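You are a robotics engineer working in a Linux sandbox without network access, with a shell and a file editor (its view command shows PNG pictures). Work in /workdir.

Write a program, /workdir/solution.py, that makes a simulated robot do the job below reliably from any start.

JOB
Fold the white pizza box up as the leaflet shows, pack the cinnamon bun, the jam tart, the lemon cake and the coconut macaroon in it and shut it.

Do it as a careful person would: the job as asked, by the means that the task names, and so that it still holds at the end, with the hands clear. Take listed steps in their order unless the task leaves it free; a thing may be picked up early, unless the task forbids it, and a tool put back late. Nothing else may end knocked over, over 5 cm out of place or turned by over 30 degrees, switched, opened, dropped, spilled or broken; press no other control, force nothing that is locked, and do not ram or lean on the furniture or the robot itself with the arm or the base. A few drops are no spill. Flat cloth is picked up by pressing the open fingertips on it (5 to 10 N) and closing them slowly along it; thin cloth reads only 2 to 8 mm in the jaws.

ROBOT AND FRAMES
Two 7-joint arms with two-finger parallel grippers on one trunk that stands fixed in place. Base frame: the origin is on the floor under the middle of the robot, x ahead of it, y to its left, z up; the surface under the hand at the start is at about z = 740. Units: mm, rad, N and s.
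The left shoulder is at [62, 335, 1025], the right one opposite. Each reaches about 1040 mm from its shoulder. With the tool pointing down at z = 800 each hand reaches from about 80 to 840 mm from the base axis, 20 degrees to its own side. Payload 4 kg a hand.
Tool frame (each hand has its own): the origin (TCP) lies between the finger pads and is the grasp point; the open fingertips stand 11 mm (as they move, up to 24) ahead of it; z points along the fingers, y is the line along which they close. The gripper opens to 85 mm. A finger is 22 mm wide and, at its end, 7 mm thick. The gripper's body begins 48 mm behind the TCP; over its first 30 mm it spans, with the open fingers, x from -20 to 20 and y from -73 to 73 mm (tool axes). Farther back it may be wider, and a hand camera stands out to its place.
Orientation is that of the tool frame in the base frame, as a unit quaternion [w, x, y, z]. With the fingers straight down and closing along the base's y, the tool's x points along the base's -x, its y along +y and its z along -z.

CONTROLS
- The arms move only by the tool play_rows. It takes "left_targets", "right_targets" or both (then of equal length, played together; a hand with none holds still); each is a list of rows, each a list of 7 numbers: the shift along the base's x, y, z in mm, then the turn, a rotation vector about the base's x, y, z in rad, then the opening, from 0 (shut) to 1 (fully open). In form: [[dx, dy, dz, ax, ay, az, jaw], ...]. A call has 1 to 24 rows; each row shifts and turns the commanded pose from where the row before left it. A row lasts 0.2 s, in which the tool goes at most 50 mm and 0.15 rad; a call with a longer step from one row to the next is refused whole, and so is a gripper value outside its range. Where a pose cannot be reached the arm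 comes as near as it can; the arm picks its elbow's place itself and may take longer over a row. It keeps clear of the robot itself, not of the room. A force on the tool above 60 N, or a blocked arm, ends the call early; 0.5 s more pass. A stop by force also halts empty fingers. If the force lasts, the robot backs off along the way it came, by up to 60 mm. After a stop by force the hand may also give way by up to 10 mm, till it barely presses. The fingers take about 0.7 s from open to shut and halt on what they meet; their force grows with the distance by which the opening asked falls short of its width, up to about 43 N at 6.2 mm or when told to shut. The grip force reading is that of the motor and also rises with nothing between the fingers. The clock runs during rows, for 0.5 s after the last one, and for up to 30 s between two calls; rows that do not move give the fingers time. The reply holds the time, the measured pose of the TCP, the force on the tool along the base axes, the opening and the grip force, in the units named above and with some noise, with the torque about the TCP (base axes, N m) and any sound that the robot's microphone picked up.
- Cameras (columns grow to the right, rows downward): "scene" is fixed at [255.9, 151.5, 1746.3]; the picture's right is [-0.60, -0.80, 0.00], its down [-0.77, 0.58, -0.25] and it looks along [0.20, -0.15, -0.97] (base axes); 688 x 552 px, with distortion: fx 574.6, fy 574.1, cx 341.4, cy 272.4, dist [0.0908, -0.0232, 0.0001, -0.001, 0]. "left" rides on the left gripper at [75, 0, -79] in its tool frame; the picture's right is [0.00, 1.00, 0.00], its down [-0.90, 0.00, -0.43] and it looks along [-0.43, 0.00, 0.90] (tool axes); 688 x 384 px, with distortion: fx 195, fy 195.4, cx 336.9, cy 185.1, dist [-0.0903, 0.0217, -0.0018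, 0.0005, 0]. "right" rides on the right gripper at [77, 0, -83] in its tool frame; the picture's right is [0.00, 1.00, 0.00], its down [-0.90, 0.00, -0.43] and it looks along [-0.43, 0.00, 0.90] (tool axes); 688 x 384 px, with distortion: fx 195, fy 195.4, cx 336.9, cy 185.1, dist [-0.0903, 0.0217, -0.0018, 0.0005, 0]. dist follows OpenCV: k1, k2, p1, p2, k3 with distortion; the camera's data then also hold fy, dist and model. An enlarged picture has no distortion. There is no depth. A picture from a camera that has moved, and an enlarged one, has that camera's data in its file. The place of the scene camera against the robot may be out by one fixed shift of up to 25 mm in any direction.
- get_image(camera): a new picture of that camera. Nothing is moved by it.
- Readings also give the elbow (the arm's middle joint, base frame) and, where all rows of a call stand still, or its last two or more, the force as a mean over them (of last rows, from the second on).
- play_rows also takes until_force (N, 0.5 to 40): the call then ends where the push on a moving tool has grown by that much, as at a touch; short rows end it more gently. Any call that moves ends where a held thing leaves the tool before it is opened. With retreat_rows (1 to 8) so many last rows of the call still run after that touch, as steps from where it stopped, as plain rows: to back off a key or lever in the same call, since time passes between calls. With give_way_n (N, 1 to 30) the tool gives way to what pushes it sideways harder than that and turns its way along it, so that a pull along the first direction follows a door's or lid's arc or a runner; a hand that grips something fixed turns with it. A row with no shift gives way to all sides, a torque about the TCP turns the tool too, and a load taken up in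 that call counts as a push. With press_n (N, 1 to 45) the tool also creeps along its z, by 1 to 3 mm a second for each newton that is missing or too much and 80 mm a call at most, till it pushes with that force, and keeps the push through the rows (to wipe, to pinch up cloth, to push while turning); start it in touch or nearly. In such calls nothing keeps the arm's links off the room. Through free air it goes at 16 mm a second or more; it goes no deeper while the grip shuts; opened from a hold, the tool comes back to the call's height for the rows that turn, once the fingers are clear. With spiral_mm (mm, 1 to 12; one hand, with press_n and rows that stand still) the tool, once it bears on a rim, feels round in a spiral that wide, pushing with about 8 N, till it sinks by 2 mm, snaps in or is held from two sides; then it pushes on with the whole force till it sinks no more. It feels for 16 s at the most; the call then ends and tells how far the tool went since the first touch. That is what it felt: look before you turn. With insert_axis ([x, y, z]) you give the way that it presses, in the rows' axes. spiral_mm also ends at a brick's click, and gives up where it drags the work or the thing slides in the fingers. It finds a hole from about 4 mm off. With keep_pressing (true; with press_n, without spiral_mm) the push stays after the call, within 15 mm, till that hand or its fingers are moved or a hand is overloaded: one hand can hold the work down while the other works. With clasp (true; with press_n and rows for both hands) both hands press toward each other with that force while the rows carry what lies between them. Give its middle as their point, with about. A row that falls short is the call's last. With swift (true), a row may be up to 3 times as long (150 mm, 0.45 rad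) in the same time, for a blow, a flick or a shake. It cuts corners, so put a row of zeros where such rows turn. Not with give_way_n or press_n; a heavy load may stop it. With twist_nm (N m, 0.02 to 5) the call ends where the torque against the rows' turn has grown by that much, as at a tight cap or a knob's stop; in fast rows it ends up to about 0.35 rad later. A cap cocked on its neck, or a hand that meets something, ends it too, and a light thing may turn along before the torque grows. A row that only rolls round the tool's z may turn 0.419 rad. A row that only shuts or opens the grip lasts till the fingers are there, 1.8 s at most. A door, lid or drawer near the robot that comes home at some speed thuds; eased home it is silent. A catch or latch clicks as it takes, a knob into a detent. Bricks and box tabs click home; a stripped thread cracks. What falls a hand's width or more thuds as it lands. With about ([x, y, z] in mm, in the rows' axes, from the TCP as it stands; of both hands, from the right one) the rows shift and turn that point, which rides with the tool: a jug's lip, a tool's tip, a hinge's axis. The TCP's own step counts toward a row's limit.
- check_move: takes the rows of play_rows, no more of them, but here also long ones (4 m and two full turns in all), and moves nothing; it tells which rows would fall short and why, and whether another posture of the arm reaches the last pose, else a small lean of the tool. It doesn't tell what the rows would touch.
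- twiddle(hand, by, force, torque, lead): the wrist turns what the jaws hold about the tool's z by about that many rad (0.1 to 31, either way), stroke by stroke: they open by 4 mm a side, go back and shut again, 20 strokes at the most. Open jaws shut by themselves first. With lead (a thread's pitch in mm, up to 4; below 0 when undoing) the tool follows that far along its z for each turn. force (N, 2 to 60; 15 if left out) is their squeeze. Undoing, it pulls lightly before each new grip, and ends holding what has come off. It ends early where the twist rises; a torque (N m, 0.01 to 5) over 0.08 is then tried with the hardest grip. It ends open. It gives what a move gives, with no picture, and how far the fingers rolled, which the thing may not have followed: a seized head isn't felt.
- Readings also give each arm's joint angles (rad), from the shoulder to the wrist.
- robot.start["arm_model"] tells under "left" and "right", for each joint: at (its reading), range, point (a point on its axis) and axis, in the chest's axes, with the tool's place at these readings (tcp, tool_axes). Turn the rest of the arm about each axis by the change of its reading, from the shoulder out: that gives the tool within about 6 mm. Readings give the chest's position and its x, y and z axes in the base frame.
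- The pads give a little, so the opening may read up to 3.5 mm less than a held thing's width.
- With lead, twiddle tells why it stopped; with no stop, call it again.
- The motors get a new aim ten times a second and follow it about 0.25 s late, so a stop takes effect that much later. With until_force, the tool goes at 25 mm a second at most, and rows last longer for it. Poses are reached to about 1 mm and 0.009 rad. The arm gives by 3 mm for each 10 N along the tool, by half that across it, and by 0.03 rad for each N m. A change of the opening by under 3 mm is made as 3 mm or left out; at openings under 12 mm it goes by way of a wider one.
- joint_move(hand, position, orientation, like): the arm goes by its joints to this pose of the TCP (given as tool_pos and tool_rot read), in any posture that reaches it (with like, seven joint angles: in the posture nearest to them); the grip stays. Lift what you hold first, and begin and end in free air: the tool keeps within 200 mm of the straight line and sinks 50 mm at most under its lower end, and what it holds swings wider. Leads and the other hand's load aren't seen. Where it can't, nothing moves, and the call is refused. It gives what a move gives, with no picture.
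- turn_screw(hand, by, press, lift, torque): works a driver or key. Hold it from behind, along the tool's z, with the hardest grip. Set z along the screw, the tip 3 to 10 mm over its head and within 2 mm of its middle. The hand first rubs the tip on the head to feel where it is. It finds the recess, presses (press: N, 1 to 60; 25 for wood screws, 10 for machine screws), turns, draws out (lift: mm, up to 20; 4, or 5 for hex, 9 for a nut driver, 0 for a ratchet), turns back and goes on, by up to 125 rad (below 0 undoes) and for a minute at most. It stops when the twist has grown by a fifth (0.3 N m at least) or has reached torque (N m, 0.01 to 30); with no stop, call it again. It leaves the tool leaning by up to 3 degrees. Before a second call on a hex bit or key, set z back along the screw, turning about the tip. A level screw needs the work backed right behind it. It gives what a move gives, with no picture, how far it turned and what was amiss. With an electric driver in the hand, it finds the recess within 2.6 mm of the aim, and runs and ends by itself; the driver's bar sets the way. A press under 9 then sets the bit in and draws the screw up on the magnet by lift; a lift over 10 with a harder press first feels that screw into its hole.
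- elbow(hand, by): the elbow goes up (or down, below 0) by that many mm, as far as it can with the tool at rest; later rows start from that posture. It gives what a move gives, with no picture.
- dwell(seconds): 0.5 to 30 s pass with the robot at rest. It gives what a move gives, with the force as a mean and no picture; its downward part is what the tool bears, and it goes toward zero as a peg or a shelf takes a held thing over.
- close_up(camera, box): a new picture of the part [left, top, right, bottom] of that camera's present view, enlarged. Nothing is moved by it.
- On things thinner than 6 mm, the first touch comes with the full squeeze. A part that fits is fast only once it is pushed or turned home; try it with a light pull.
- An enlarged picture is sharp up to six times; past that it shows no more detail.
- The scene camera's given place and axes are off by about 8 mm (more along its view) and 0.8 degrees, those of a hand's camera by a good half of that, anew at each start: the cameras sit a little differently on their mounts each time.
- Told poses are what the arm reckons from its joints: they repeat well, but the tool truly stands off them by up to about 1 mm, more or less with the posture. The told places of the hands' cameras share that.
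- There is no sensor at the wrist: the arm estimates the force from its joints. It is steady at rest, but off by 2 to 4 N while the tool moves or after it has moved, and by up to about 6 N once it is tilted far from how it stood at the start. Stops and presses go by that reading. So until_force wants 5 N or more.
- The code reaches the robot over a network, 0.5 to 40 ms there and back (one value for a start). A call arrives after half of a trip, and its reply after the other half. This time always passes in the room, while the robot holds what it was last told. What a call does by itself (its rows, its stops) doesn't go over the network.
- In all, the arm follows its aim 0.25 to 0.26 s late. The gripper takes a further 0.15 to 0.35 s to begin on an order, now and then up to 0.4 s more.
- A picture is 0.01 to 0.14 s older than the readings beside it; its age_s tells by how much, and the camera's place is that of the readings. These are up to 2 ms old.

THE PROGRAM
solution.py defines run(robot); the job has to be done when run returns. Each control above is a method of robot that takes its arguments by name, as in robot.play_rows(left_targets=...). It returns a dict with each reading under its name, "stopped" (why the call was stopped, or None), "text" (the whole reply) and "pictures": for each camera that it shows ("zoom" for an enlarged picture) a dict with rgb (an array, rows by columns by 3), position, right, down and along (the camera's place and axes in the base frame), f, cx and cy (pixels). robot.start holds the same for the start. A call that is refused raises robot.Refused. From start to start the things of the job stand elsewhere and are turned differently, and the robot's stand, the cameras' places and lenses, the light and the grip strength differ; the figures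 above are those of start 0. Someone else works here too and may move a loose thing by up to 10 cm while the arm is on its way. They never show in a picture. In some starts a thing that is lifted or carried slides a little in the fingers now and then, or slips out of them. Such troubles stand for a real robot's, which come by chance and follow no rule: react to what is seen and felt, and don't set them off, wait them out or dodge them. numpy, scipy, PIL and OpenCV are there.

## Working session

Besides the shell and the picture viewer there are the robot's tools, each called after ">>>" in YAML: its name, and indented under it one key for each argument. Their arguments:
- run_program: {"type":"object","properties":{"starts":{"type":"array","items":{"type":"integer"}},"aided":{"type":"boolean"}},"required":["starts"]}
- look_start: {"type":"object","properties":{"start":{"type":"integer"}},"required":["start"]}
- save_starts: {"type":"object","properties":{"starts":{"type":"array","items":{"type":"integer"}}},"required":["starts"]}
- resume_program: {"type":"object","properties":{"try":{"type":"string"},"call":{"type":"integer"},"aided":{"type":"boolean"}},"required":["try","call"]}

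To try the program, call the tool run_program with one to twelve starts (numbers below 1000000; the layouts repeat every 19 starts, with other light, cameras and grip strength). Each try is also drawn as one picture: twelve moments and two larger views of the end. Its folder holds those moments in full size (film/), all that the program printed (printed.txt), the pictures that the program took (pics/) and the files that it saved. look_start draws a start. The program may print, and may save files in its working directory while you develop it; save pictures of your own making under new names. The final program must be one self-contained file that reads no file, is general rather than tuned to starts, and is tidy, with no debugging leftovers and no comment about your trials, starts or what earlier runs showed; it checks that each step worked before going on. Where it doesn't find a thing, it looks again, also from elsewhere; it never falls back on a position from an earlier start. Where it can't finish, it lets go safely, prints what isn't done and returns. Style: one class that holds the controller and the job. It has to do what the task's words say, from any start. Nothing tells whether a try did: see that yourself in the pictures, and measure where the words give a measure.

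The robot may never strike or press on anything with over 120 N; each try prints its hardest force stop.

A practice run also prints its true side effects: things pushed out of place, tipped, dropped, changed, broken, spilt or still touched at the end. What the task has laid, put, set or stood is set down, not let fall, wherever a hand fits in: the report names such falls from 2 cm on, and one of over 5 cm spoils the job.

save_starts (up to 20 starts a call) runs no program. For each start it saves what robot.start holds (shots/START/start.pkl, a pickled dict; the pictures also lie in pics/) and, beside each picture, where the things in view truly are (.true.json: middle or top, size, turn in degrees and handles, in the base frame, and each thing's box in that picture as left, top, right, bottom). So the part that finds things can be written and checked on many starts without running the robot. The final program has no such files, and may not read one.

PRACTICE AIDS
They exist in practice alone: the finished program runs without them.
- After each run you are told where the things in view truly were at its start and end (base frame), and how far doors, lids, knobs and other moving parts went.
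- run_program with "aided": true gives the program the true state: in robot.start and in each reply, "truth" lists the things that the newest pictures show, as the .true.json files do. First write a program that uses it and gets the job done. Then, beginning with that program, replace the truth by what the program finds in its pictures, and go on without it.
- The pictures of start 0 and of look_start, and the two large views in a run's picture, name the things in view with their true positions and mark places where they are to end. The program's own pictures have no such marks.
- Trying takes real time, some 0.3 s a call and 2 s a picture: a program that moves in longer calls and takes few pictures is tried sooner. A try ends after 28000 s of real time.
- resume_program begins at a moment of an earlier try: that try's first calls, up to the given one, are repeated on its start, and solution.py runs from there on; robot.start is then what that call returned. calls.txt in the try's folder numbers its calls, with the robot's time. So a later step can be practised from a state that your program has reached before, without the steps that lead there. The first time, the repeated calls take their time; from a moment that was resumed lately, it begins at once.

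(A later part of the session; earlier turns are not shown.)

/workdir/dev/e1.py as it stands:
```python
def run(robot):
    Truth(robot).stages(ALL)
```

```bash
cd /workdir && ls && wc -l src/*.py dev/*.py && cat dev/mk.sh && cat src/p0_head.py src/p1_model.py
```

```text
dev
pics
runs
shots
solution.py
src
src_035
start0
   129 src/p0_head.py
    48 src/p1_model.py
   163 src/p2_arm.py
   226 src/p3_eye.py
   120 src/p4_look.py
   204 src/p5_fold.py
   494 src/p6_job.py
    94 dev/aid.py
    43 dev/common.py
     2 dev/e1.py
     7 dev/ed.py
    11 dev/fitc.py
    23 dev/geo.py
     9 dev/lg.py
    96 dev/lib.py
    36 dev/mock.py
    13 dev/mockx.py
    71 dev/ops.py
   117 dev/ops2.py
    12 dev/r1.py
    11 dev/r2.py
    20 dev/rec.py
    16 dev/show.py
  1384 dev/sol.py
    19 dev/t1.py
    14 dev/t2.py
    20 dev/t3.py
    11 dev/t4.py
    18 dev/t5.py
    38 dev/t6.py
  3469 total
#!/bin/bash
cd /workdir; cat src/p[0-6]*.py > dev/sol.py; cat dev/sol.py dev/aid.py dev/e1.py > solution.py; python3 dev/mock.py
"""Fold a flat pizza box, pack four pastries in it and shut it.

Lengths are in mm, angles in degrees and forces in N. Most places are given in the box frame:
its origin is on the table under the middle of the box's floor, y points to the lid, z up and
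x to the robot's side. It is left-handed where the lid lies to the robot's left.
"""
import re
import time
from collections import namedtuple

import cv2
import numpy as np
from scipy import ndimage
from scipy.signal import fftconvolve
from scipy.spatial.transform import Rotation

TABLE = 740.0
CARD = 3.0
UP = np.array([0.0, 0.0, 1.0])
SHOULDER = {'left': np.array([62.0, 335.0, 1025.0]), 'right': np.array([62.0, -335.0, 1025.0])}
WRIST = 310.0
REACH = (265.0, 700.0)
NEAR, BACK, FAR, FRONT = 0, 90, 180, -90
CHART_LOW, CHART_HIGH, CHART_PITCH = (100, -900), (1000, 800), 4

Pose = namedtuple('Pose', 'place axes opening')
Panel = namedtuple('Panel', 'parent hinge way length outline')
Edges = namedtuple('Edges', 'numbers pixels along across fluted darkens')
Pastry = namedtuple('Pastry', 'name width radius tint leeway specks place')

PASTRIES = (Pastry('cinnamon bun', 51, 25.0, (0.27, 0.40), 0.10, 0, (-28, 29)),
            Pastry('jam tart', 50, 20.0, (0.55, 0.10), 0.18, 0, (28, -27)),
            Pastry('lemon cake', 48, 24.0, (0.05, 0.55), 0.14, 0, (28, 29)),
            Pastry('coconut macaroon', 47, 22.5, (0.04, 0.09), 0.10, 1, (-28, -27)))


class JobFailed(Exception):
    pass


def both_halves(half):
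    return half + [(-x, y) for x, y in reversed(half)]


def blank():
    """The panels of the flat blank: each hangs on its parent and points from its hinge along way."""
    panels = {
        'floor': Panel(None, None, None, None, both_halves([(76.5, -81.7), (76.5, 81.6)])),
        'front': Panel('floor', (0, -81.7), FRONT, 49.1, both_halves([(78, -130.8), (78, -81.7)])),
        'top': Panel('front', (0, -130.8), FRONT, 6.6, both_halves([(73.7, -137.4), (73.7, -130.8)])),
        'inner': Panel('top', (0, -137.4), FRONT, 46.9, both_halves(
            [(25, -184.3), (26.5, -187.4), (57.5, -187.4), (59, -184.3), (70.8, -184.3), (73.5, -137.4)])),
        'back': Panel('floor', (0, 81.6), BACK, 49.0, both_halves([(76.5, 81.6), (76.5, 130.6)])),
        'lid': Panel('back', (0, 130.6), BACK, 152.8, both_halves([(72.1, 130.6), (72.1, 283.4)])),
        'flap': Panel('lid', (0, 283.4), BACK, 41.6, both_halves([(67.3, 283.4), (55.7, 325)]))}
    for side, way in ((1, NEAR), (-1, FAR)):
        def mirrored(outline):
            return [(side * x, y) for x, y in outline][::side]
        panels['side', side] = Panel('floor', (side * 76.5, 0), way, 49.3, mirrored(
            [(76.5, -78.2), (125.8, -78.2), (125.8, 78.2), (76.5, 78.2)]))
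        panels['front ear', side] = Panel(('side', side), (side * 102, -78.2), FRONT, 60.0, mirrored(
            [(80, -138.2), (113.7, -138.2), (123.7, -118.5), (123.7, -78.2), (80, -78.2)]))
        panels['back ear', side] = Panel(('side', side), (side * 102, 78.2), BACK, 56.1, mirrored(
            [(80, 78.2), (123.8, 78.2), (123.8, 114.9), (113.7, 134.3), (80, 134.3)]))
        panels['wing', side] = Panel('lid', (side * 72.1, 207), way, 41.5, mirrored(
            [(72.1, 137), (81, 138.5), (89, 144), (97, 152), (106, 166), (113.6, 182), (113.6, 261),
             (72.1, 277.3)]))
    return panels


PANELS = blank()


def unit(azimuth):
    return np.array([np.cos(np.radians(azimuth)), np.sin(np.radians(azimuth)), 0.0])


def azimuth_of(vector):
    return np.degrees(np.arctan2(vector[1], vector[0]))


def wrapped(angle):
    return (angle + 180) % 360 - 180


def turn(vector):
    """The rotation matrix of a rotation vector in degrees."""
    return cv2.Rodrigues(np.radians(np.asarray(vector, float)))[0]


def down(camera, lean=0.0, toward=0.0):
    """Tool axes with the fingers down, the camera at one azimuth and the wrist leaned toward another."""
    return turn(lean * unit(toward + 90)) @ np.column_stack([unit(camera), unit(camera - 90), -UP])


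def lookout(hand, ahead=0.0, aside=0.0, outward=0.0):
    """A pose high over the hand's own half of the table."""
    side = np.sign(SHOULDER[hand][1])
    return Pose(np.array([430 + ahead, (280 + aside) * side, TABLE + 290]), down(outward * side), 0.0)


def twist(hand, place, axes):
    """How far the camera is turned from pointing away from the shoulder."""
    return wrapped(azimuth_of(axes[:, 0]) - azimuth_of(place - SHOULDER[hand]))


def tip_length(opening):
    """How far the fingertips stand ahead of the TCP."""
    return np.sqrt(57.5 ** 2 - (opening / 2 - 5.7) ** 2) - 33.0


def slope(way, angle):
    """Direction and outer normal of a panel that pointed along way and is raised by angle."""
    c, s, _ = unit(angle)
    return unit(way) * c + UP * s, unit(way) * s - UP * c


def folded(angles):
    """For each panel the rotation and shift that take it from the flat blank to its folded place."""
    places = {'floor': (np.eye(3), np.zeros(3))}
    for name, panel in PANELS.items():
        if panel.parent:
            rotation, shift = places[panel.parent]
            own = turn(angles[name] * unit(panel.way - 90))
            hinge = np.array([*panel.hinge, CARD / 2])
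            places[name] = rotation @ own, shift + rotation @ (hinge - own @ hinge)
    return places


def inside(outline, points):
    """Which of the plane's points lie in the polygon."""
    x, y = points[..., 0], points[..., 1]
    odd = np.zeros(x.shape, bool)
    for (x0, y0), (x1, y1) in zip(outline, outline[1:] + outline[:1]):
        if y0 != y1:
            odd ^= ((y0 > y) != (y1 > y)) & (x < x0 + (y - y0) * (x1 - x0) / (y1 - y0))
    return odd


def edge_spots():
    """Spots along the panels' edges: panel, place, outward direction, neighbouring panel and whether it's a crease."""
    spots = []
    outlines = [panel.outline for panel in PANELS.values()]
    for number, corners in enumerate(map(np.array, outlines)):
        for start, end in zip(corners, np.roll(corners, -1, 0)):
            count = int(np.linalg.norm(end - start) / 4)
            out = unit(azimuth_of(end - start) - 90)
            for index in range(count):
                place = np.append(start + (end - start) * (index + 0.5) / count, CARD / 2)
                mate = next((n for n, outline in enumerate(outlines) if inside(outline, place + 4.5 * out)), number)
                crease = bool(inside(outlines[mate], place + 0.5 * out))
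                if not crease or index % 2:
                    spots.append((number, place, out, mate, crease))
    return [np.array(column) for column in zip(*spots)]


EDGE_PANEL, EDGE_PLACE, EDGE_OUT, EDGE_MATE, EDGE_CREASE = edge_spots()


def sample(image, pixels):
    """The image's values at pixel places (column, row), blended between pixels."""
    flat = np.ascontiguousarray(pixels, np.float32).reshape(len(pixels), -1, 2)
    values = cv2.remap(image, flat, None, cv2.INTER_LINEAR, borderMode=cv2.BORDER_REPLICATE)
    return values.reshape(pixels.shape[:-1] + image.shape[2:])


def tints(rgb):
    """How much redder than green and how much greener than blue colours are, whatever their brightness."""
    return -np.diff(np.log(rgb + 12), axis=-1)


def level_grid(low, high, pitch, height):
    """Points of the base frame on a level plane, indexed by x and y."""
    x, y = np.meshgrid(np.arange(low[0], high[0], pitch), np.arange(low[1], high[1], pitch), indexing='ij')
    return np.stack([x, y, np.full(x.shape, TABLE + height)], -1)
```

```bash
cd /workdir && cat src/p2_arm.py src/p3_eye.py
```

```text
class BoxPacker:
    """The controller and the job."""

    def __init__(self, robot):
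        self.robot = robot
        self.state = robot.start
        self.aim = {hand: self.measured(hand) for hand in SHOULDER}
        self.mount = {hand: np.zeros(6) for hand in SHOULDER}
        self.fore, self.aft = 'left', 'right'
        self.box = None
        self.angles = {name: 0.0 for name, panel in PANELS.items() if panel.parent}
        self.holder = None
        self.clicks = 0
        self.room = None
        self.white = None
        self.pastries = {}

    # ---------------------------------------------------------------- arms

    @property
    def origin(self):
        return np.array([*self.box[:2], TABLE])

    @property
    def mirror(self):
        return np.array([1 if self.fore == 'left' else -1, 1, 1])

    @property
    def axes(self):
        return turn(self.box[2] * UP) * self.mirror

    def local(self, point):
        """A point of the base frame in the box frame."""
        return self.axes.T @ (point - self.origin)

    def call(self, control, **arguments):
        reply = getattr(self.robot, control)(**arguments)
        if 'left_tool_pos' in reply:
            self.state = reply
        self.clicks += sum(line.count('click') for line in reply['text'].split('\n') if 'heard' in line)
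        return reply

    def wait(self, seconds):
        self.call('dwell', seconds=seconds)

    def measured(self, hand):
        axes = Rotation.from_quat(np.roll(self.state[hand + '_tool_rot'], -1)).as_matrix()
        opening = float(np.clip(self.state[hand + '_opening'], 0, 85))
        return Pose(np.array(self.state[hand + '_tool_pos']), axes, opening)

    def tip(self, hand):
        """The point between the fingertips, in the box frame."""
        place, axes, opening = self.measured(hand)
        return self.local(place + axes[:, 2] * tip_length(opening))

    def push(self, hand):
        """The force that the hand exerts, in box axes."""
        return -self.axes.T @ self.state[hand + '_force']

    def holds(self, hand):
        return self.state[hand + '_opening'] > 1.0 and self.state[hand + '_finger_force'] > 0.6

    def give(self, hand, place, push):
        """How far the springy arm has to be aimed past a place to exert a push there."""
        force = self.axes @ push
        out = unit(azimuth_of(place - SHOULDER[hand]))
        return force * [0.8, 0.8, 0.62] + 0.22 * (force[2] * out + (force @ out) * UP)

    def reachable(self, hand, point, axes):
        """The tool axes, twisted and leaned about the fingertips as far as the arm needs to get there."""
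        heading = azimuth_of(point - SHOULDER[hand])
        wound = twist(hand, point, axes)
        axes = turn((wound - np.clip(wound, -158, 158)) * axes[:, 2]) @ axes
        for _ in range(80):
            span = np.linalg.norm(point - axes[:, 2] * (WRIST + 20) - SHOULDER[hand])
            if REACH[0] <= span <= REACH[1]:
                break
            axes = turn(0.5 * np.sign(REACH[0] - span) * unit(heading + 90)) @ axes
        return axes

    def pose(self, hand, point, axes, opening=0.0, pad=(0, 0, 0), push=(0, 0, 0)):
        """The pose that puts the fingertips, or the spot pad beside them, on a point of the box frame."""
        point = self.origin + self.axes @ point
        axes = self.reachable(hand, point, self.axes @ axes)
        place = point - axes @ (pad + tip_length(opening) * UP) + self.give(hand, point, push)
        return Pose(place, axes * [1, self.mirror[0], 1], opening)

    def rows(self, hand, last, poses, step, swing):
        """Rows that lead from the last pose through the others, each with the pose at which it ends."""
        rows = []
        for pose in poses:
            shift = pose.place - last.place
            winding = twist(hand, *pose[:2]) - twist(hand, *last[:2])
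            if abs(winding) > 150:
                halfway = Pose(last.place + shift / 2, turn(winding / 3 * UP) @ last.axes, pose.opening)
                rows += self.rows(hand, last, [halfway, pose], step, swing)
            else:
                spin = Rotation.from_matrix(pose.axes @ last.axes.T).as_rotvec(degrees=True)
                count = max(1, int(np.ceil(max(np.linalg.norm(shift) / step, np.linalg.norm(spin) / swing) - 1e-3)))
                row = [*(shift / count).tolist(), *np.radians(spin / count).tolist(), float(pose.opening / 85)]
                for part in np.arange(1, count + 1) / count:
                    rows.append((row, Pose(last.place + shift * part, turn(spin * part) @ last.axes, pose.opening)))
            last = pose
        return rows

    def play(self, paths, step=40.0, swing=8.0, laden=None, **options):
        """Moves the hands along their paths together. Tells whether they went all the way."""
        rows = {hand: self.rows(hand, self.aim[hand], poses, step, swing) for hand, poses in paths.items()}
        count = max(map(len, rows.values()))
        for own in rows.values():
            row, pose = own[-1]
            own += [([0.0] * 6 + row[6:], pose)] * (count - len(own))
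        for first in range(0, count, 24):
            part = {hand: own[first:first + 24] for hand, own in rows.items()}
            targets = {hand + '_targets': [row for row, _ in own] for hand, own in part.items()}
            reply = self.call('play_rows', **targets, **options)
            cut_short = reply['stopped'] or 'out of reach' in reply['text']
            for hand, own in part.items():
                pose = own[-1][1]
                self.aim[hand] = self.measured(hand)._replace(opening=pose.opening) if cut_short else pose
            if 'left the tool' in str(reply['stopped']):
                self.wait(1)
                if laden is None or self.holds(laden):
                    done = first + int(re.search(r'row (\d+)|$', reply['text']).group(1) or 1) - 1
                    rest = {hand: [pose for _, pose in own[done:]] for hand, own in rows.items()}
                    return self.play(rest, step, swing, laden, **options)
            if cut_short:
                return False
        return True

    def move(self, hand, *poses, **options):
        return self.play({hand: poses}, **options)

    def haul(self, hand, *poses, **options):
        """Moves a hand that holds something. Tells whether it got there with it."""
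        return self.move(hand, *poses, laden=hand, **options) and self.holds(hand)

    def grip(self, hand, opening):
        self.move(hand, *[self.aim[hand]._replace(opening=opening)] * 3)

    def risen(self, hand, height):
        """The present pose with the fingertips at least so high over the table."""
        place, axes, opening = self.aim[hand]
        return Pose(np.array([*place[:2], max(place[2], TABLE + tip_length(0) + height)]), axes, opening)

    def swing_to(self, hand, pose):
        """Goes to a pose by the joints, into the posture with the elbow up and the wrist unwound."""
        sign = 1 if hand == 'right' else -1
        heading = azimuth_of(pose.place - SHOULDER[hand])
        like = [sign * np.radians(heading), 0.6, 0.0, 1.4, 0.0, 1.1, sign * np.radians(twist(hand, *pose[:2]))]
        self.call('joint_move', hand=hand, position=pose.place.tolist(), like=[float(q) for q in like],
                  orientation=np.roll(Rotation.from_matrix(pose.axes).as_quat(), 1).tolist())
        self.aim[hand] = pose._replace(opening=self.aim[hand].opening)

    def trim(self, pushes):
        """Corrects the hands' aims so that they exert the given pushes."""
        paths = {}
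        for hand, push in pushes.items():
            place = self.measured(hand).place
            lead = self.aim[hand].place + self.give(hand, place, push - self.push(hand)) - place
            paths[hand] = [self.aim[hand]._replace(place=place + lead * min(1, 32 / np.linalg.norm(lead)))]
        self.play(paths, step=5)

    # ---------------------------------------------------------------- cameras

    def picture(self, hand, part=None):
        """A view from the hand's camera once the arm has come to rest, or a close-up of a part of it."""
        time.sleep(0.3)
        if part:
            picture = self.call('close_up', camera=hand, box=part)['pictures']['zoom']
        else:
            picture = self.call('get_image', camera=hand)['pictures'][hand]
        return self.view_of(hand, picture, {each: self.measured(each) for each in SHOULDER})

    @staticmethod
    def view_of(hand, picture, tools):
        """A picture with what is needed to measure in it; balls stand for the hands that hide things."""
        balls = []
        for each, (place, axes, opening) in tools.items():
            half, tip = opening / 2, tip_length(opening)
            finger = ((half + 4, 6, 14), (half + 8, 26, 16), (half + 17, 49, 20), (half / 2 + 12, 70, 24),
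                      (half / 2 + 38, 70, 22), (52, 89, 20))
            own = [(0, side * y, tip - back, radius) for y, back, radius in finger for side in (1, -1)]
            if each != hand:
                own += [(0, 0, z, 54) for z in range(-90, -340, -40)] + [(80, 0, -100, 32)]
            balls += [(place + axes @ ball[:3], ball[3]) for ball in own]
        rgb = cv2.GaussianBlur(picture['rgb'].astype(np.float32), (0, 0), 0.7)
        frame = np.column_stack([picture[axis] for axis in ('right', 'down', 'along')])
        return {'dist': np.zeros(5), 'fy': picture['f'], **picture,
                'hand': hand, 'tool': tools[hand][1], 'balls': balls, 'rgb': rgb, 'frame': frame}

    def camera(self, view):
        """Place and axes of a view's camera, corrected for how it sits on its mount."""
        shift, spin = self.mount[view['hand']].reshape(2, 3) @ view['tool'].T
        return view['position'] + shift, turn(spin) @ view['frame']

    def project(self, view, points):
        place, frame = self.camera(view)
        seen = (points - place) @ frame
        depth = np.maximum(seen[..., 2], 0.3 * np.linalg.norm(seen, axis=-1))
        x, y = seen[..., 0] / depth, seen[..., 1] / depth
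        k1, k2, p1, p2, k3 = view['dist']
        r2 = x * x + y * y
        scale = 1 + r2 * (k1 + r2 * (k2 + r2 * k3))
        return np.stack([view['cx'] + view['f'] * (x * scale + 2 * p1 * x * y + p2 * (r2 + 2 * x * x)),
                         view['cy'] + view['fy'] * (y * scale + 2 * p2 * x * y + p1 * (r2 + 2 * y * y))], -1)

    def in_sight(self, view, points):
        """Which points lie in the picture and are hidden by neither hand."""
        place, frame = self.camera(view)
        pixels = self.project(view, points)
        distance = np.linalg.norm(points - place, axis=-1)
        ray = (points - place) / distance[..., None]
        shown = (ray @ frame[:, 2] > 0.35) & (pixels > 4).all(-1)
        shown &= (pixels < np.array(view['rgb'].shape[1::-1]) - 5).all(-1)
        for middle, radius in view['balls']:
            along = ray @ (middle - place)
            shown &= (along < 0) | (along > distance) | (np.sum((middle - place) ** 2) - along ** 2 > radius ** 2)
        return shown

    def panel_places(self):
        """Rotations and shifts that take the panels from the flat blank to the base frame."""
        rotations, shifts = map(np.array, zip(*folded(self.angles).values()))
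        return self.axes @ rotations, self.origin + shifts @ self.axes.T

    def outline(self, *names):
        """The corners of panels, in the box frame."""
        places = folded(self.angles)
        return np.array([places[name][0] @ (x, y, CARD / 2) + places[name][1]
                         for name in names for x, y in PANELS[name].outline])

    def edges(self, view):
        """The edge spots on the faces turned to the camera, their outward directions and normals, and which show."""
        rotations, shifts = self.panel_places()
        own = rotations[EDGE_PANEL]
        points = np.einsum('nij,nj->ni', own, EDGE_PLACE) + shifts[EDGE_PANEL]
        outs, normals = np.einsum('nij,nj->ni', own, EDGE_OUT), own[:, :, 2]
        faces = np.sign(np.sum(normals * (view['position'] - points), 1))
        bent = np.sum(normals * rotations[EDGE_MATE, :, 2], 1) < 0.8
        plain = (EDGE_MATE == EDGE_PANEL) | bent & ~(EDGE_CREASE & (faces > 0))
        return points + CARD / 2 * faces[:, None] * normals, outs, normals, plain

    def edges_shown(self, view):
        """The edge spots that a view should show, and how."""
        points, outs, normals, plain = self.edges(view)
        eye = self.camera(view)[0]
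        numbers = np.flatnonzero(self.in_sight(view, points) & plain)
        for number, (panel, rotation, shift) in enumerate(zip(PANELS.values(), *self.panel_places())):
            start = (points[numbers] - shift) @ rotation - UP * CARD / 2
            end = (eye - shift) @ rotation - UP * CARD / 2
            part = start[:, 2] / (start[:, 2] - end[2] + 1e-9)
            crossing = inside(panel.outline, start + (end - start) * part[:, None])
            numbers = numbers[~(crossing & (part > 0) & (part < 1) & (EDGE_PANEL[numbers] != number))]
        points, outs, normals = points[numbers], outs[numbers], normals[numbers]
        pixels = self.project(view, points)
        along = self.project(view, points + np.cross(normals, outs)) - pixels
        across = along[:, ::-1] * [1, -1] / (np.linalg.norm(along, axis=1, keepdims=True) + 1e-9)
        across *= np.sign(np.sum((self.project(view, points + outs) - pixels) * across, 1, keepdims=True))
        sight = eye - points
        cut = ~EDGE_CREASE[numbers]
        fluted = cut & (view['f'] * CARD * np.sum(outs * sight, 1) > 1.2 * np.sum(sight ** 2, 1))
        return Edges(numbers, pixels, along, across, fluted, fluted | cut & (normals[:, 2] > 0.95))

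    @staticmethod
    def steps(view, edges, span):
        """Offsets across each edge, and by what share of its brightness the picture changes at each."""
        offsets = np.arange(-span - 1, span + 1.1, 0.5)
        line = edges.pixels[:, None] + offsets[:, None] * edges.across[:, None]
        along = edges.along * np.where(edges.fluted, 2, 0.7)[:, None]
        beside = np.array([sample(view['rgb'], line + aside * along[:, None]) for aside in range(-3, 4)])
        profile = np.where(edges.fluted[:, None], np.sort(beside[..., 2], 0)[:2].mean(0), beside[..., 0].mean(0))
        light = ndimage.maximum_filter1d(profile, 9, axis=1)[:, 2:-2]
        fall = (profile[:, :-4] - profile[:, 4:]) / (light + 20)
        return offsets[2:-2], np.where(edges.darkens[:, None], fall, abs(fall))

    def match(self, view, span):
        """Looks for each shown edge spot within span pixels: the spots, their offsets and their weights."""
        edges = self.edges_shown(view)
        if not len(edges.numbers):
            return edges, np.zeros(0), np.zeros(0)
        offsets, fall = self.steps(view, edges, span)
        best = np.argmax(fall * (1 - 0.5 * (offsets / span) ** 2), 1).clip(1, len(offsets) - 2)
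        around = (best[:, None] + np.arange(-3, 4)).clip(0, len(offsets) - 1)
        peak = np.take_along_axis(fall, around, 1)
        share = np.maximum(peak - 0.6 * peak.max(1, keepdims=True), 1e-9)
        offset = np.sum(share * offsets[around], 1) / share.sum(1)
        return edges, offset, np.clip(peak[:, 3] / 0.05 - 0.8, 0, 1) * (abs(offset) < span - 0.6)

    def agreement(self, view):
        """For each edge spot that a view should show, how well it does, from 0 to 1."""
        _, offset, weight = self.match(view, 3)
        return weight * np.clip(2.2 - abs(offset), 0, 1)

    def fit(self, views, loose=(), mounts=False, spans=(10, 6, 4, 3)):
        """Fits the box's place, its bent or loose creases and maybe the camera mounts to the edges in the views."""
        hands = list(SHOULDER) if mounts else []
        creases = [name for name, angle in self.angles.items() if abs(angle) > 3 or name in loose]
        first = np.concatenate([self.box, [self.angles[name] for name in creases], *[self.mount[h] for h in hands]])
        leeway = np.array([3, 3, 1] + [3 if name in loose else 0.4 for name in creases]
                          + ([4] * 3 + [0.6] * 3) * len(hands))

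        def take(values):
            self.box = values[:3].copy()
            self.angles.update(zip(creases, values[3:]))
            self.mount.update(zip(hands, values[3 + len(creases):].reshape(-1, 6).copy()))

        def misses(values):
            take(values)
            return np.concatenate([
                np.sum((self.project(view, self.edges(view)[0][edges.numbers]) - edges.pixels) * edges.across, 1)
                - offset for view, (edges, offset, _) in zip(views, matches)])

        values = first.copy()
        for span in spans:
            matches = [self.match(view, span) for view in views]
            weight = np.concatenate([match[2] for match in matches])
            miss = misses(values)
            slopes = np.column_stack([(misses(values + nudge) - miss) / 1e-4 for nudge in 1e-4 * np.eye(len(values))])
            weight *= abs(slopes).max(1, initial=0) < 100
            change = np.zeros(len(values))
            for width in np.geomspace(span, 1.0, 8):
                trust = weight / (1 + ((miss + slopes @ change) / width) ** 2) ** 2
                change = np.linalg.solve((slopes.T * trust) @ slopes + np.diag(leeway ** -2.0),
                                         (first - values) / leeway ** 2 - (slopes.T * trust) @ miss)
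            values = values + change
            take(values)

    def search(self, views, low, high, yaws):
        """Sets the box where, between two corners of the table, the views show the most of its level edges."""
        self.box = np.zeros(3)
        points, outs, normals, plain = self.edges({'position': 1e4 * UP})
        along = np.cross(outs, normals)
        level = (abs(along[:, 2]) < 0.2) & plain
        level &= EDGE_CREASE | (np.arange(len(level)) % 2 == 0)
        ground, rim = (level & (abs(points[:, 2] - TABLE - height) < 5) for height in (CARD, 50))
        layers = []
        for height, power, chosen, ways in ((CARD, 1, ground & ~EDGE_CREASE & (normals[:, 2] > 0.95), -outs),
                                            (CARD, 2, ground & EDGE_CREASE, np.cross(along, UP)),
                                            (50, 2, rim, np.cross(along, UP))):
            if chosen.any():
                field = self.edge_field(views, level_grid(np.subtract(low, 340), np.add(high, 340), 2, height), power)
                layers.append((field, power, points[chosen, :2] @ (1, 1j), ways[chosen, :2] @ (1, 1j)))
        rows, columns = (np.subtract(high, low) // 4).astype(int)
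        best = -np.inf
        for yaw in yaws:
            spin = np.exp(1j * np.radians(yaw))
            score = np.zeros((rows, columns), np.complex64)
            for field, power, spots, ways in layers:
                for cell, way in zip((spots * spin / 4 + 85.5 + 85.5j).tolist(), (ways * spin).conj().tolist()):
                    i, j = int(cell.real), int(cell.imag)
                    score += way ** power * field[i:i + rows, j:j + columns]
            if score.real.max() > best:
                best = score.real.max()
                self.box = np.array([*(low + 4.0 * np.array(np.unravel_index(score.real.argmax(), score.shape))), yaw])

    def edge_field(self, views, grid, power):
        """Where the views show edges on a level grid: the way to the brighter side, as a complex number's power."""
        field, count = 0, 0
        for view in views:
            shown = self.in_sight(view, grid[::2, ::2])
            shade = cv2.GaussianBlur(np.log(sample(view['rgb'], self.project(view, grid))[..., 0] + 20), (0, 0), 1)
            rise = np.gradient(shade, axis=0) + 1j * np.gradient(shade, axis=1)
            rise = np.exp(1j * power * np.angle(rise)) * np.clip(abs(rise) / 0.04 - 0.6, 0, 1)
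            rise = cv2.GaussianBlur(np.dstack([rise.real, rise.imag]), (0, 0), 1.5)[::2, ::2] @ (1, 1j)
            field, count = field + rise * shown, count + shown
        return (field / np.maximum(count, 1)).astype(np.complex64)

    def chart(self, views):
        """Maps how far each spot of the table is from its edge and from all things but the box."""
        grid = level_grid(CHART_LOW, CHART_HIGH, CHART_PITCH, 0)
        covered = np.any([inside(panel.outline, (grid - self.origin) @ self.axes) for panel in PANELS.values()], 0)
        bare = np.zeros(covered.shape, bool)
        for view in views:
            ray = view['position'] - grid
            shown = self.in_sight(view, grid) & (ray[..., 2] > 0.45 * np.linalg.norm(ray, axis=-1))
            card = shown & ndimage.binary_erosion(covered, iterations=3)
            if card.sum() > 100:
                colour = np.log(sample(cv2.GaussianBlur(view['rgb'], (0, 0), 1.2), self.project(view, grid)) + 5)
                red, green, blue = np.moveaxis(colour - np.median(colour[card], 0), -1, 0)
                bare |= shown & (2 * green - red - blue > 0.09) & (green - red > 0.01) & (green > -1.2)
        bare = ndimage.binary_closing(ndimage.binary_opening(bare, iterations=2), iterations=2)
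        labels = ndimage.label(bare)[0]
        around = ndimage.binary_dilation(covered, iterations=4)
        bare = np.isin(labels, np.flatnonzero(np.bincount(labels[around & bare]) > 40))
        table = np.zeros(bare.shape, np.uint8)
        cv2.fillConvexPoly(table, cv2.convexHull(np.argwhere(bare)[:, ::-1].astype(np.int32)), 1)
        free = ndimage.binary_closing(bare | covered, iterations=3) & (table > 0)
        self.room = CHART_PITCH * (ndimage.distance_transform_edt(free) - ndimage.distance_transform_edt(~free))
```

```bash
cd /workdir && cat src/p4_look.py src/p5_fold.py
```

```text
    def calibrate(self):
        """Looks at the flat blank from many sides with both cameras and fits their mounts to it."""
        views = []
        for hand, end, y in ((self.aft, 1, 270), (self.fore, -1, -130)):
            self.retire(*set(SHOULDER) - {hand})
            for point, camera in (((0, 30 * end, 150), 90 * end), ((0, y, 170), 135 * end), ((0, y, 60), FAR),
                                  ((0, y + 60 * end, 80), -90 * end), ((0, y / 2, 150), FAR)):
                self.move(hand, self.pose(hand, point, down(camera)))
                views.append(self.picture(hand))
        self.fit(views, mounts=True, spans=(20, 14, 10, 6, 4, 3, 3))
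        return views

    def survey(self):
        """Finds the blank, calibrates both hand cameras on it and maps the free table."""
        for hand in sorted(SHOULDER, key=lambda each: self.aim[each].place[1] * SHOULDER[each][1]):
            self.swing_to(hand, lookout(hand))
        for ahead in (0, 70, -70):
            self.mount = {hand: np.zeros(6) for hand in SHOULDER}
            wide = []
            for outward in (0, 70):
                self.play({hand: [lookout(hand, ahead, 0, outward)] * 3 for hand in SHOULDER})
                wide += [self.picture(hand) for hand in SHOULDER]
            self.search(wide, (250, -450), (730, 350), np.arange(0, 360, 2.5))
            self.fit(wide, mounts=True)
            if max(self.agreement(view).sum() for view in wide) < 60:
                continue
            self.fore, self.aft = ('left', 'right') if abs(wrapped(self.box[2])) > 90 else ('right', 'left')
            close = self.calibrate()
            shares = [self.share([view]) for view in close]
            self.log(f'survey {[round(100 * share) for share in shares]}', [])
            if min(shares) > 0.5:
                self.chart(wide + close)
                card = level_grid(self.box[:2] - 50, self.box[:2] + 50, 4, CARD)
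                self.white = np.median(tints(np.vstack([
                    sample(view['rgb'], self.project(view, card))[self.in_sight(view, card)]
                    for view in close if view['hand'] == 'left'])), 0)
                return
        raise JobFailed('the flat box is not to be seen')

    def share(self, views):
        """The share of the box's edges that the views show where they should."""
        found = np.concatenate([self.agreement(view) for view in views])
        return found.sum() / max(len(found), 40)

    def merit(self, views):
        return sum(np.sum(self.agreement(view) - 0.4) for view in views)

    def scan(self, views, name):
        """Sets a crease to the angle that fits the views best."""
        expected = self.angles[name]
        merits = {}
        for angle in np.arange(-50 if 'ear' in name[0] else 0, 116, 1.0 if name in ('back', 'lid') else 2.0):
            self.angles[name] = angle
            merits[angle] = self.merit(views) - 0.06 * abs(angle - expected)
        self.angles[name] = max(merits, key=merits.get)

    def settle(self, views, creases=(), states=()):
        """Fits the box to the views, in each likely state, from where it was and from wherever else it may be."""
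        box, angles = self.box, self.angles
        fits = []
        for state in states or [angles]:
            self.angles = state
            self.search(views, box[:2] - 128, box[:2] + 132, box[2] + np.arange(-36, 37, 3))
            moved = np.linalg.norm((self.box - box) * (1, 1, 3)) > 6
            for doubt, start in [(0, box)] + [(8, self.box)] * int(moved):
                self.box, self.angles = start, dict(state)
                self.fit(views, creases, spans=(7, 4))
                for name in creases:
                    self.scan(views, name)
                self.fit(views, creases, spans=(4, 3))
                fits.append((self.merit(views) - doubt, self.box, self.angles))
        _, self.box, self.angles = max(fits, key=lambda fit: fit[0])
        if self.share(views) > 0.45:
            return True
        self.box, self.angles = box, angles
        return False

    def look(self, hand, *creases, states=()):
        """Measures anew where the box is and how the named creases stand, if need be from higher up."""
        away = 50 if hand == self.aft else -50
        for shift in ((0, 0), (70, away), (-140, 0), None):
            if self.settle([self.picture(each) for each in SHOULDER if each in (hand, self.holder)], creases, states):
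                return
            if shift:
                self.move(hand, self.risen(hand, 240), self.pose(hand, (*self.tip(hand)[:2] + shift, 240), down(FAR)))
        raise JobFailed('the box is not to be seen')

    def inspect(self, hand, y, camera, *creases, height=130, states=()):
        """Looks at the box from above its middle line."""
        self.move(hand, self.risen(hand, height - 40), self.pose(hand, (0, y, height), down(camera)))
        self.look(hand, *creases, states=states)

    def spot_pastry(self, view, pastry, middle, reach, shun=()):
        """The likeliest place of a pastry within reach of a middle, and how much it looks like it there."""
        grid = level_grid(middle[:2] - reach - 36, middle[:2] + reach + 36, 1.0, 22)
        rgb = sample(view['rgb'], self.project(view, grid))
        tint = cv2.GaussianBlur(tints(rgb), (0, 0), 1.5) - self.white
        rise = np.gradient(tint, axis=0) + 1j * np.gradient(tint, axis=1)
        rise *= self.in_sight(view, grid)[..., None] / np.sqrt(np.sum(abs(rise) ** 2, -1, keepdims=True) + 0.008 ** 2)
        around = np.add.outer(np.arange(-36, 37), 1j * np.arange(-36, 37))[..., None]
        radius = abs(around)

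        def mean(image, weight, factor=1):
            return fftconvolve(image, factor * weight / weight.sum(), 'same').real

        rim = mean(rise, np.exp(-((radius - pastry.radius) / 1.5) ** 2), np.exp(-1j * np.angle(around)))
        off_tint = np.linalg.norm(mean(np.minimum(tint, 0.7), (radius > 8) & (radius < 18)) - pastry.tint, axis=-1)
        score = np.linalg.norm(rim, axis=-1) - 3 * np.maximum(off_tint - pastry.leeway, 0)
        if pastry.specks and view['f'] > 2 * (view['position'][2] - TABLE):
            xx, xy, yy = (ndimage.gaussian_filter(np.log(rgb[..., 2] + 12), 1.1, order)
                          for order in ((2, 0), (1, 1), (0, 2)))
            specks = ndimage.maximum_filter((xx + yy) / 2 - np.hypot((xx - yy) / 2, xy), 7)
            specks = np.clip(specks / 0.008 - 0.7, 0, 1)[..., None]
            score += (mean(specks, radius < 23) - mean(specks, (radius > 25) & (radius < 33)))[..., 0]
        for place in shun:
            score[np.linalg.norm(grid - place, axis=-1) < 25] = 0
        score, grid = score[36:-36, 36:-36], grid[36:-36, 36:-36]
        return grid[np.unravel_index(score.argmax(), score.shape)], score.max()

    # ---------------------------------------------------------------- handling the card

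    def retire(self, *hands):
        """Takes hands up and away to their own sides."""
        height = max(self.outline(*PANELS)[:, 2].max() + 35, 130)
        self.play({hand: [self.risen(hand, height), lookout(hand, -30, 200)] for hand in hands})

    def hold(self, hand, y):
        """Pins the card to the table with shut fingers, at y on the box's middle line."""
        if self.holder == hand and np.linalg.norm(self.tip(hand)[:2] - (0, y)) < 10:
            return
        self.let_go()
        way = FRONT if hand == self.fore else BACK
        axes = down(way, 24, way)
        other = self.aft if hand == self.fore else self.fore
        if not self.holds(other) and (self.tip(other)[1] - y) * np.sign(way) > -160:
            self.move(other, self.risen(other, 90), self.pose(other, (0, y, 130) - 170 * unit(way), down(FAR)))
        self.move(hand, self.risen(hand, 90), self.pose(hand, (0, y, 110), axes))
        self.look(hand)
        self.move(hand, self.pose(hand, (0, y, 85), axes), self.pose(hand, (0, y, 14), axes), step=25)
        self.holder = hand
        self.move(hand, self.pose(hand, (0, y, 6.5), axes, push=-28 * UP), step=6)
        self.trim({hand: -28 * UP})
        self.log('hold', [hand])

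    def let_go(self):
        """Lifts the hand that pins the card."""
        if self.holder:
            hand, self.holder = self.holder, None
            here = self.aim[hand]._replace(place=self.measured(hand).place)
            self.move(hand, *[here._replace(place=here.place + z * UP) for z in (0, 5, 15, 100)], step=25)

    def lift_edge(self, hand, name, y, top):
        """Raises a lying panel by pushing on its cut edge with the fingers' stiff narrow side and dragging that up."""
        panel = PANELS[name]
        out = unit(panel.way)
        sideways = panel.way in (NEAR, FAR)
        hinge = np.array([panel.hinge[0], y if sideways else panel.hinge[1], 0])
        axes = down(FAR if sideways else panel.way)
        pad = np.array([-11 * np.sign(axes[:, 0] @ out), 0, 0])
        force = 13.0

        def at(radius, height, push=(0, 0, 0)):
            return self.pose(hand, hinge + radius * out + height * UP, axes, pad=pad, push=push)

        radius, gap, _ = panel.length * unit(max(self.angles[name], 0))
        self.move(hand, self.risen(hand, 80), at(radius + 8, 80), at(radius + 8, 8))
        self.move(hand, at(radius + 8, 0, -4 * UP), at(radius, 0, -4 * UP), at(radius, 0, -4 * UP - 9 * out), step=4)
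        for _ in range(2):
            self.trim({hand: -force * out - 3 * UP, self.holder: force / 2 * out - 31 * UP})
        self.log('push')
        reached, trace = 0.0, ''
        for _ in range(18):
            contact = self.tip(hand) + axes @ pad - hinge
            angle = azimuth_of((contact @ out, contact[2] + gap))
            along, under = slope(panel.way, angle)
            pressure = -self.push(hand) @ along
            trace += f' |{angle:.0f} r{contact @ along:.0f} N{pressure:.0f} T{-self.push(hand) @ under:.0f}'
            if pressure < 0.35 * force or (contact + gap * UP) @ along < panel.length - 12:
                break
            reached = angle
            if angle > top:
                break
            step = self.give(hand, self.aim[hand].place, 0.7 * (pressure - force) * along)
            step -= self.axes @ slope(panel.way, angle + 3)[1] * (4 if angle < 12 else 7)
            self.move(hand, self.aim[hand]._replace(place=self.aim[hand].place + step), step=3.6)
        self.say(trace)
        pinned = self.aim[self.holder]
        eased = self.measured(self.holder).place + self.give(self.holder, pinned.place, -28 * UP)
        self.play({hand: [at(contact @ out, contact[2] + 3), at(panel.length + 14, contact[2] + 15)],
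                   self.holder: [pinned._replace(place=eased)]}, step=15)
        self.angles[name] = max(self.angles[name], (0.5 if name == 'inner' else 0.6) * reached - 9)
        self.look(hand)

    def bend(self, hand, name, y, top):
        """Pushes a lifted side panel over to the angle top and keeps it there till the crease has set."""
        panel, start = PANELS[name], min(self.angles[name], 75)
        out, hinge = unit(panel.way), np.array([panel.hinge[0], y, CARD / 2])
        axes = down(BACK, 26, BACK)
        corners = np.array([(x, side * y, -z) for x in (-8, 8) for side in (1, -1)
                            for y, z in ((5.5, 0), (11, 6.5), (12.5, 11))]) @ axes.T

        def at(angle, force, off=(0, 0, 0)):
            along, under = slope(panel.way, angle)
            if angle < 95:
                point = hinge + panel.length * along + CARD / 2 * under + 12.5 * out
                point[2] = max(point[2] - 15, 5)
                return self.pose(hand, point + off, axes, push=-force * out)
            corner = corners[np.argmin(corners @ under)] * [1, 0, 1]
            return self.pose(hand, hinge + (panel.length - 8) * along + CARD / 2 * under - corner, axes,
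                             push=-force * under)

        self.move(hand, self.risen(hand, 55), at(start, 0, 12 * out + 45 * UP), at(start, 0, 9 * out))
        if self.move(hand, *[at(angle, 5) for angle in np.linspace(start, 90, 5)], step=15, until_force=25):
            self.move(hand, *[at(angle, 5) for angle in np.linspace(105, top, 5)], step=15)
            self.log('bent', [hand])
            self.wait(5)
            self.move(hand, *[at(angle, 0) for angle in np.linspace(top, 0.6 * top - 15, 5)], step=20)
            self.angles[name] = 0.57 * top
        self.move(hand, self.pose(hand, self.tip(hand) + 6 * out, axes))

    def turn_ear(self, hand, name, top):
        """Sweeps a shut hand round an ear's upright hinge till the ear is turned in by top."""
        panel = PANELS[name]
        side, end = name[1], unit(panel.way)[1]
        hinge = np.array([side * 77, panel.hinge[1], 8])
        axes = down(panel.way)

        def at(angle, rise=0):
            c, s, _ = unit(angle)
            along, behind = np.array([-side * s, end * c, 0]), np.array([side * c, end * s, 0])
            finger = max(11 * abs(s) + 5.5 * abs(c), 7 * abs(s) + 22 * abs(c))
            return self.pose(hand, hinge + 40 * along + (CARD / 2 + finger) * behind + rise * UP, axes)

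        start = self.angles[name] - 22
        self.move(hand, self.risen(hand, 75), at(start, 70), at(start, 10))
        self.move(hand, *map(at, np.linspace(start, top, 13)), step=20)
        self.log('ear', [hand])
        self.wait(5)
        self.move(hand, *map(at, np.linspace(top, 75, 7)), at(75, 70), step=25)

    def end_pose(self, hand, name, chain, lean, opening=0.0):
        """The grip on the panel at one end of the blank, with the wall that carries it raised by chain."""
        panel = PANELS[name]
        root = np.array([0, np.sign(panel.hinge[1]) * 81.6, CARD / 2])
        radius = abs(panel.hinge[1]) - 81.6 + min(chain / 10, 1)
        point = root + radius * slope(panel.way, chain)[0] + 16 * slope(panel.way, 90 - lean)[0]
        return self.pose(hand, point, down(FAR, lean, panel.way), opening)

    def scoop(self, hand, name):
        """Slips one finger under the lifted panel at an end of the blank and pinches that panel."""
        panel = PANELS[name]
        out, hinge = unit(panel.way), np.array([*panel.hinge, 0])
        axes = down(FAR, 30, panel.way)

        def at(radius, height, opening):
            pad = (0, np.sign(axes[:, 1] @ out) * opening / 2, 0)
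            return self.pose(hand, hinge + radius * out + height * UP, axes, opening, pad)

        start = panel.length + 12
        self.move(hand, self.risen(hand, 55), *[at(start, 50, 36)] * 2, at(start, 6, 36), step=25)
        self.move(hand, at(panel.length - 14, 7, 36), at(20, 10, 36), at(16, 12, 28), at(13, 13, 20), at(11, 14, 12),
                  *[self.end_pose(hand, name, 0, 30)] * 4, step=9)
        self.log('scoop', [hand])

    def pinch_from_above(self, hand, name):
        """Pinches the panel at an end of the blank where it already stands up."""
        panel = PANELS[name]
        above = self.pose(hand, (*panel.hinge, 75) + 27 * unit(panel.way), down(FAR, 20, panel.way), 44)
        self.move(hand, above, above, self.end_pose(hand, name, 0, 20, 44), step=25)
        self.grip(hand, 0)
        self.log('pinch', [hand])

    def spots(self, places, x, y):
        """Where a point of the box frame is with the box at each of many places, as complex numbers."""
        return places[:, :2] @ (1, 1j) + complex(self.mirror[0] * x, y) * np.exp(1j * np.radians(places[:, 2]))

    def lack(self, places, x, y, need):
        """By how much the free room round that point falls short of the need."""
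        cell = (self.spots(places, x, y) - complex(*CHART_LOW)) / CHART_PITCH
        return np.maximum(need - ndimage.map_coordinates(self.room, [cell.real, cell.imag], order=1), 0)

    def best_place(self, stages):
        """The place for the box where weighted stages of work have room and are in easy reach."""
        square = 180 * round(self.box[2] / 180)
        places = np.stack(np.meshgrid(self.box[0] + np.arange(-200, 201, 10), self.box[1] + np.arange(-300, 301, 10),
                                      square + np.arange(-30, 31, 3.0)), -1).reshape(-1, 3)
        places = np.vstack([self.box, places])

        cost = 0.004 * np.sum((places - self.box) ** 2, 1) + 3 * (places[:, 2] - square) ** 2
        middle = [(x, y) for x in (-76, 0, 76) for y in range(-80, 290, 60)]
        for x, y in middle + both_halves([(114, 182), (114, 261), (56, 325)]):
            cost += 4 * self.lack(places, x, y, 15) ** 2 + self.lack((places + self.box) / 2, x, y, 0) ** 2
        for weight, spaces, reaches in stages:
            cost += 8 * weight * sum(self.lack(places, *space) ** 2 for space in spaces)
            for hand, x, y in reaches:
                span = abs(self.spots(places, x, y) - complex(*SHOULDER[hand][:2]))
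                cost += weight * (0.05 * (span - span.clip(340, 600)) ** 2 + (span - span.clip(285, 685)) ** 2)
        return places[np.argmin(cost) if cost[0] - cost.min() > 150 else 0]

    def slide_box(self, hand, wall, camera, opening, stages):
        """Takes the box by a spot of a wall and slides it to the best place for the coming stages of work."""
        target = self.best_place(stages)
        for _ in range(3):
            if np.linalg.norm((target - self.box) * (1, 1, 3)) < 15:
                return
            self.let_go()
            self.retire(*set(SHOULDER) - {hand})
            above, astride = (self.pose(hand, (*wall, z), down(camera), 40) for z in (75, 22))
            self.move(hand, above, above, astride, step=25)
            self.grip(hand, opening)
            grip, path = self.aim[hand], []
            for part in np.linspace(0, 1, 7):
                x, y, yaw = part * (target - self.box)
                rotation = turn(yaw * UP)
                path.append(Pose(self.origin + (x, y, 0) + rotation @ (grip.place - self.origin),
                                 rotation @ grip.axes, opening))
            self.haul(hand, *path, step=15, swing=3)
            done = np.argmin([np.linalg.norm(pose.place - self.aim[hand].place) for pose in path]) / 6
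            self.log(f'slid {self.box} {target}', [hand])
            self.box = self.box + done * (target - self.box)
            self.grip(hand, 40)
            self.inspect(hand, 2 * wall[1] if camera == BACK else -20, camera)
```

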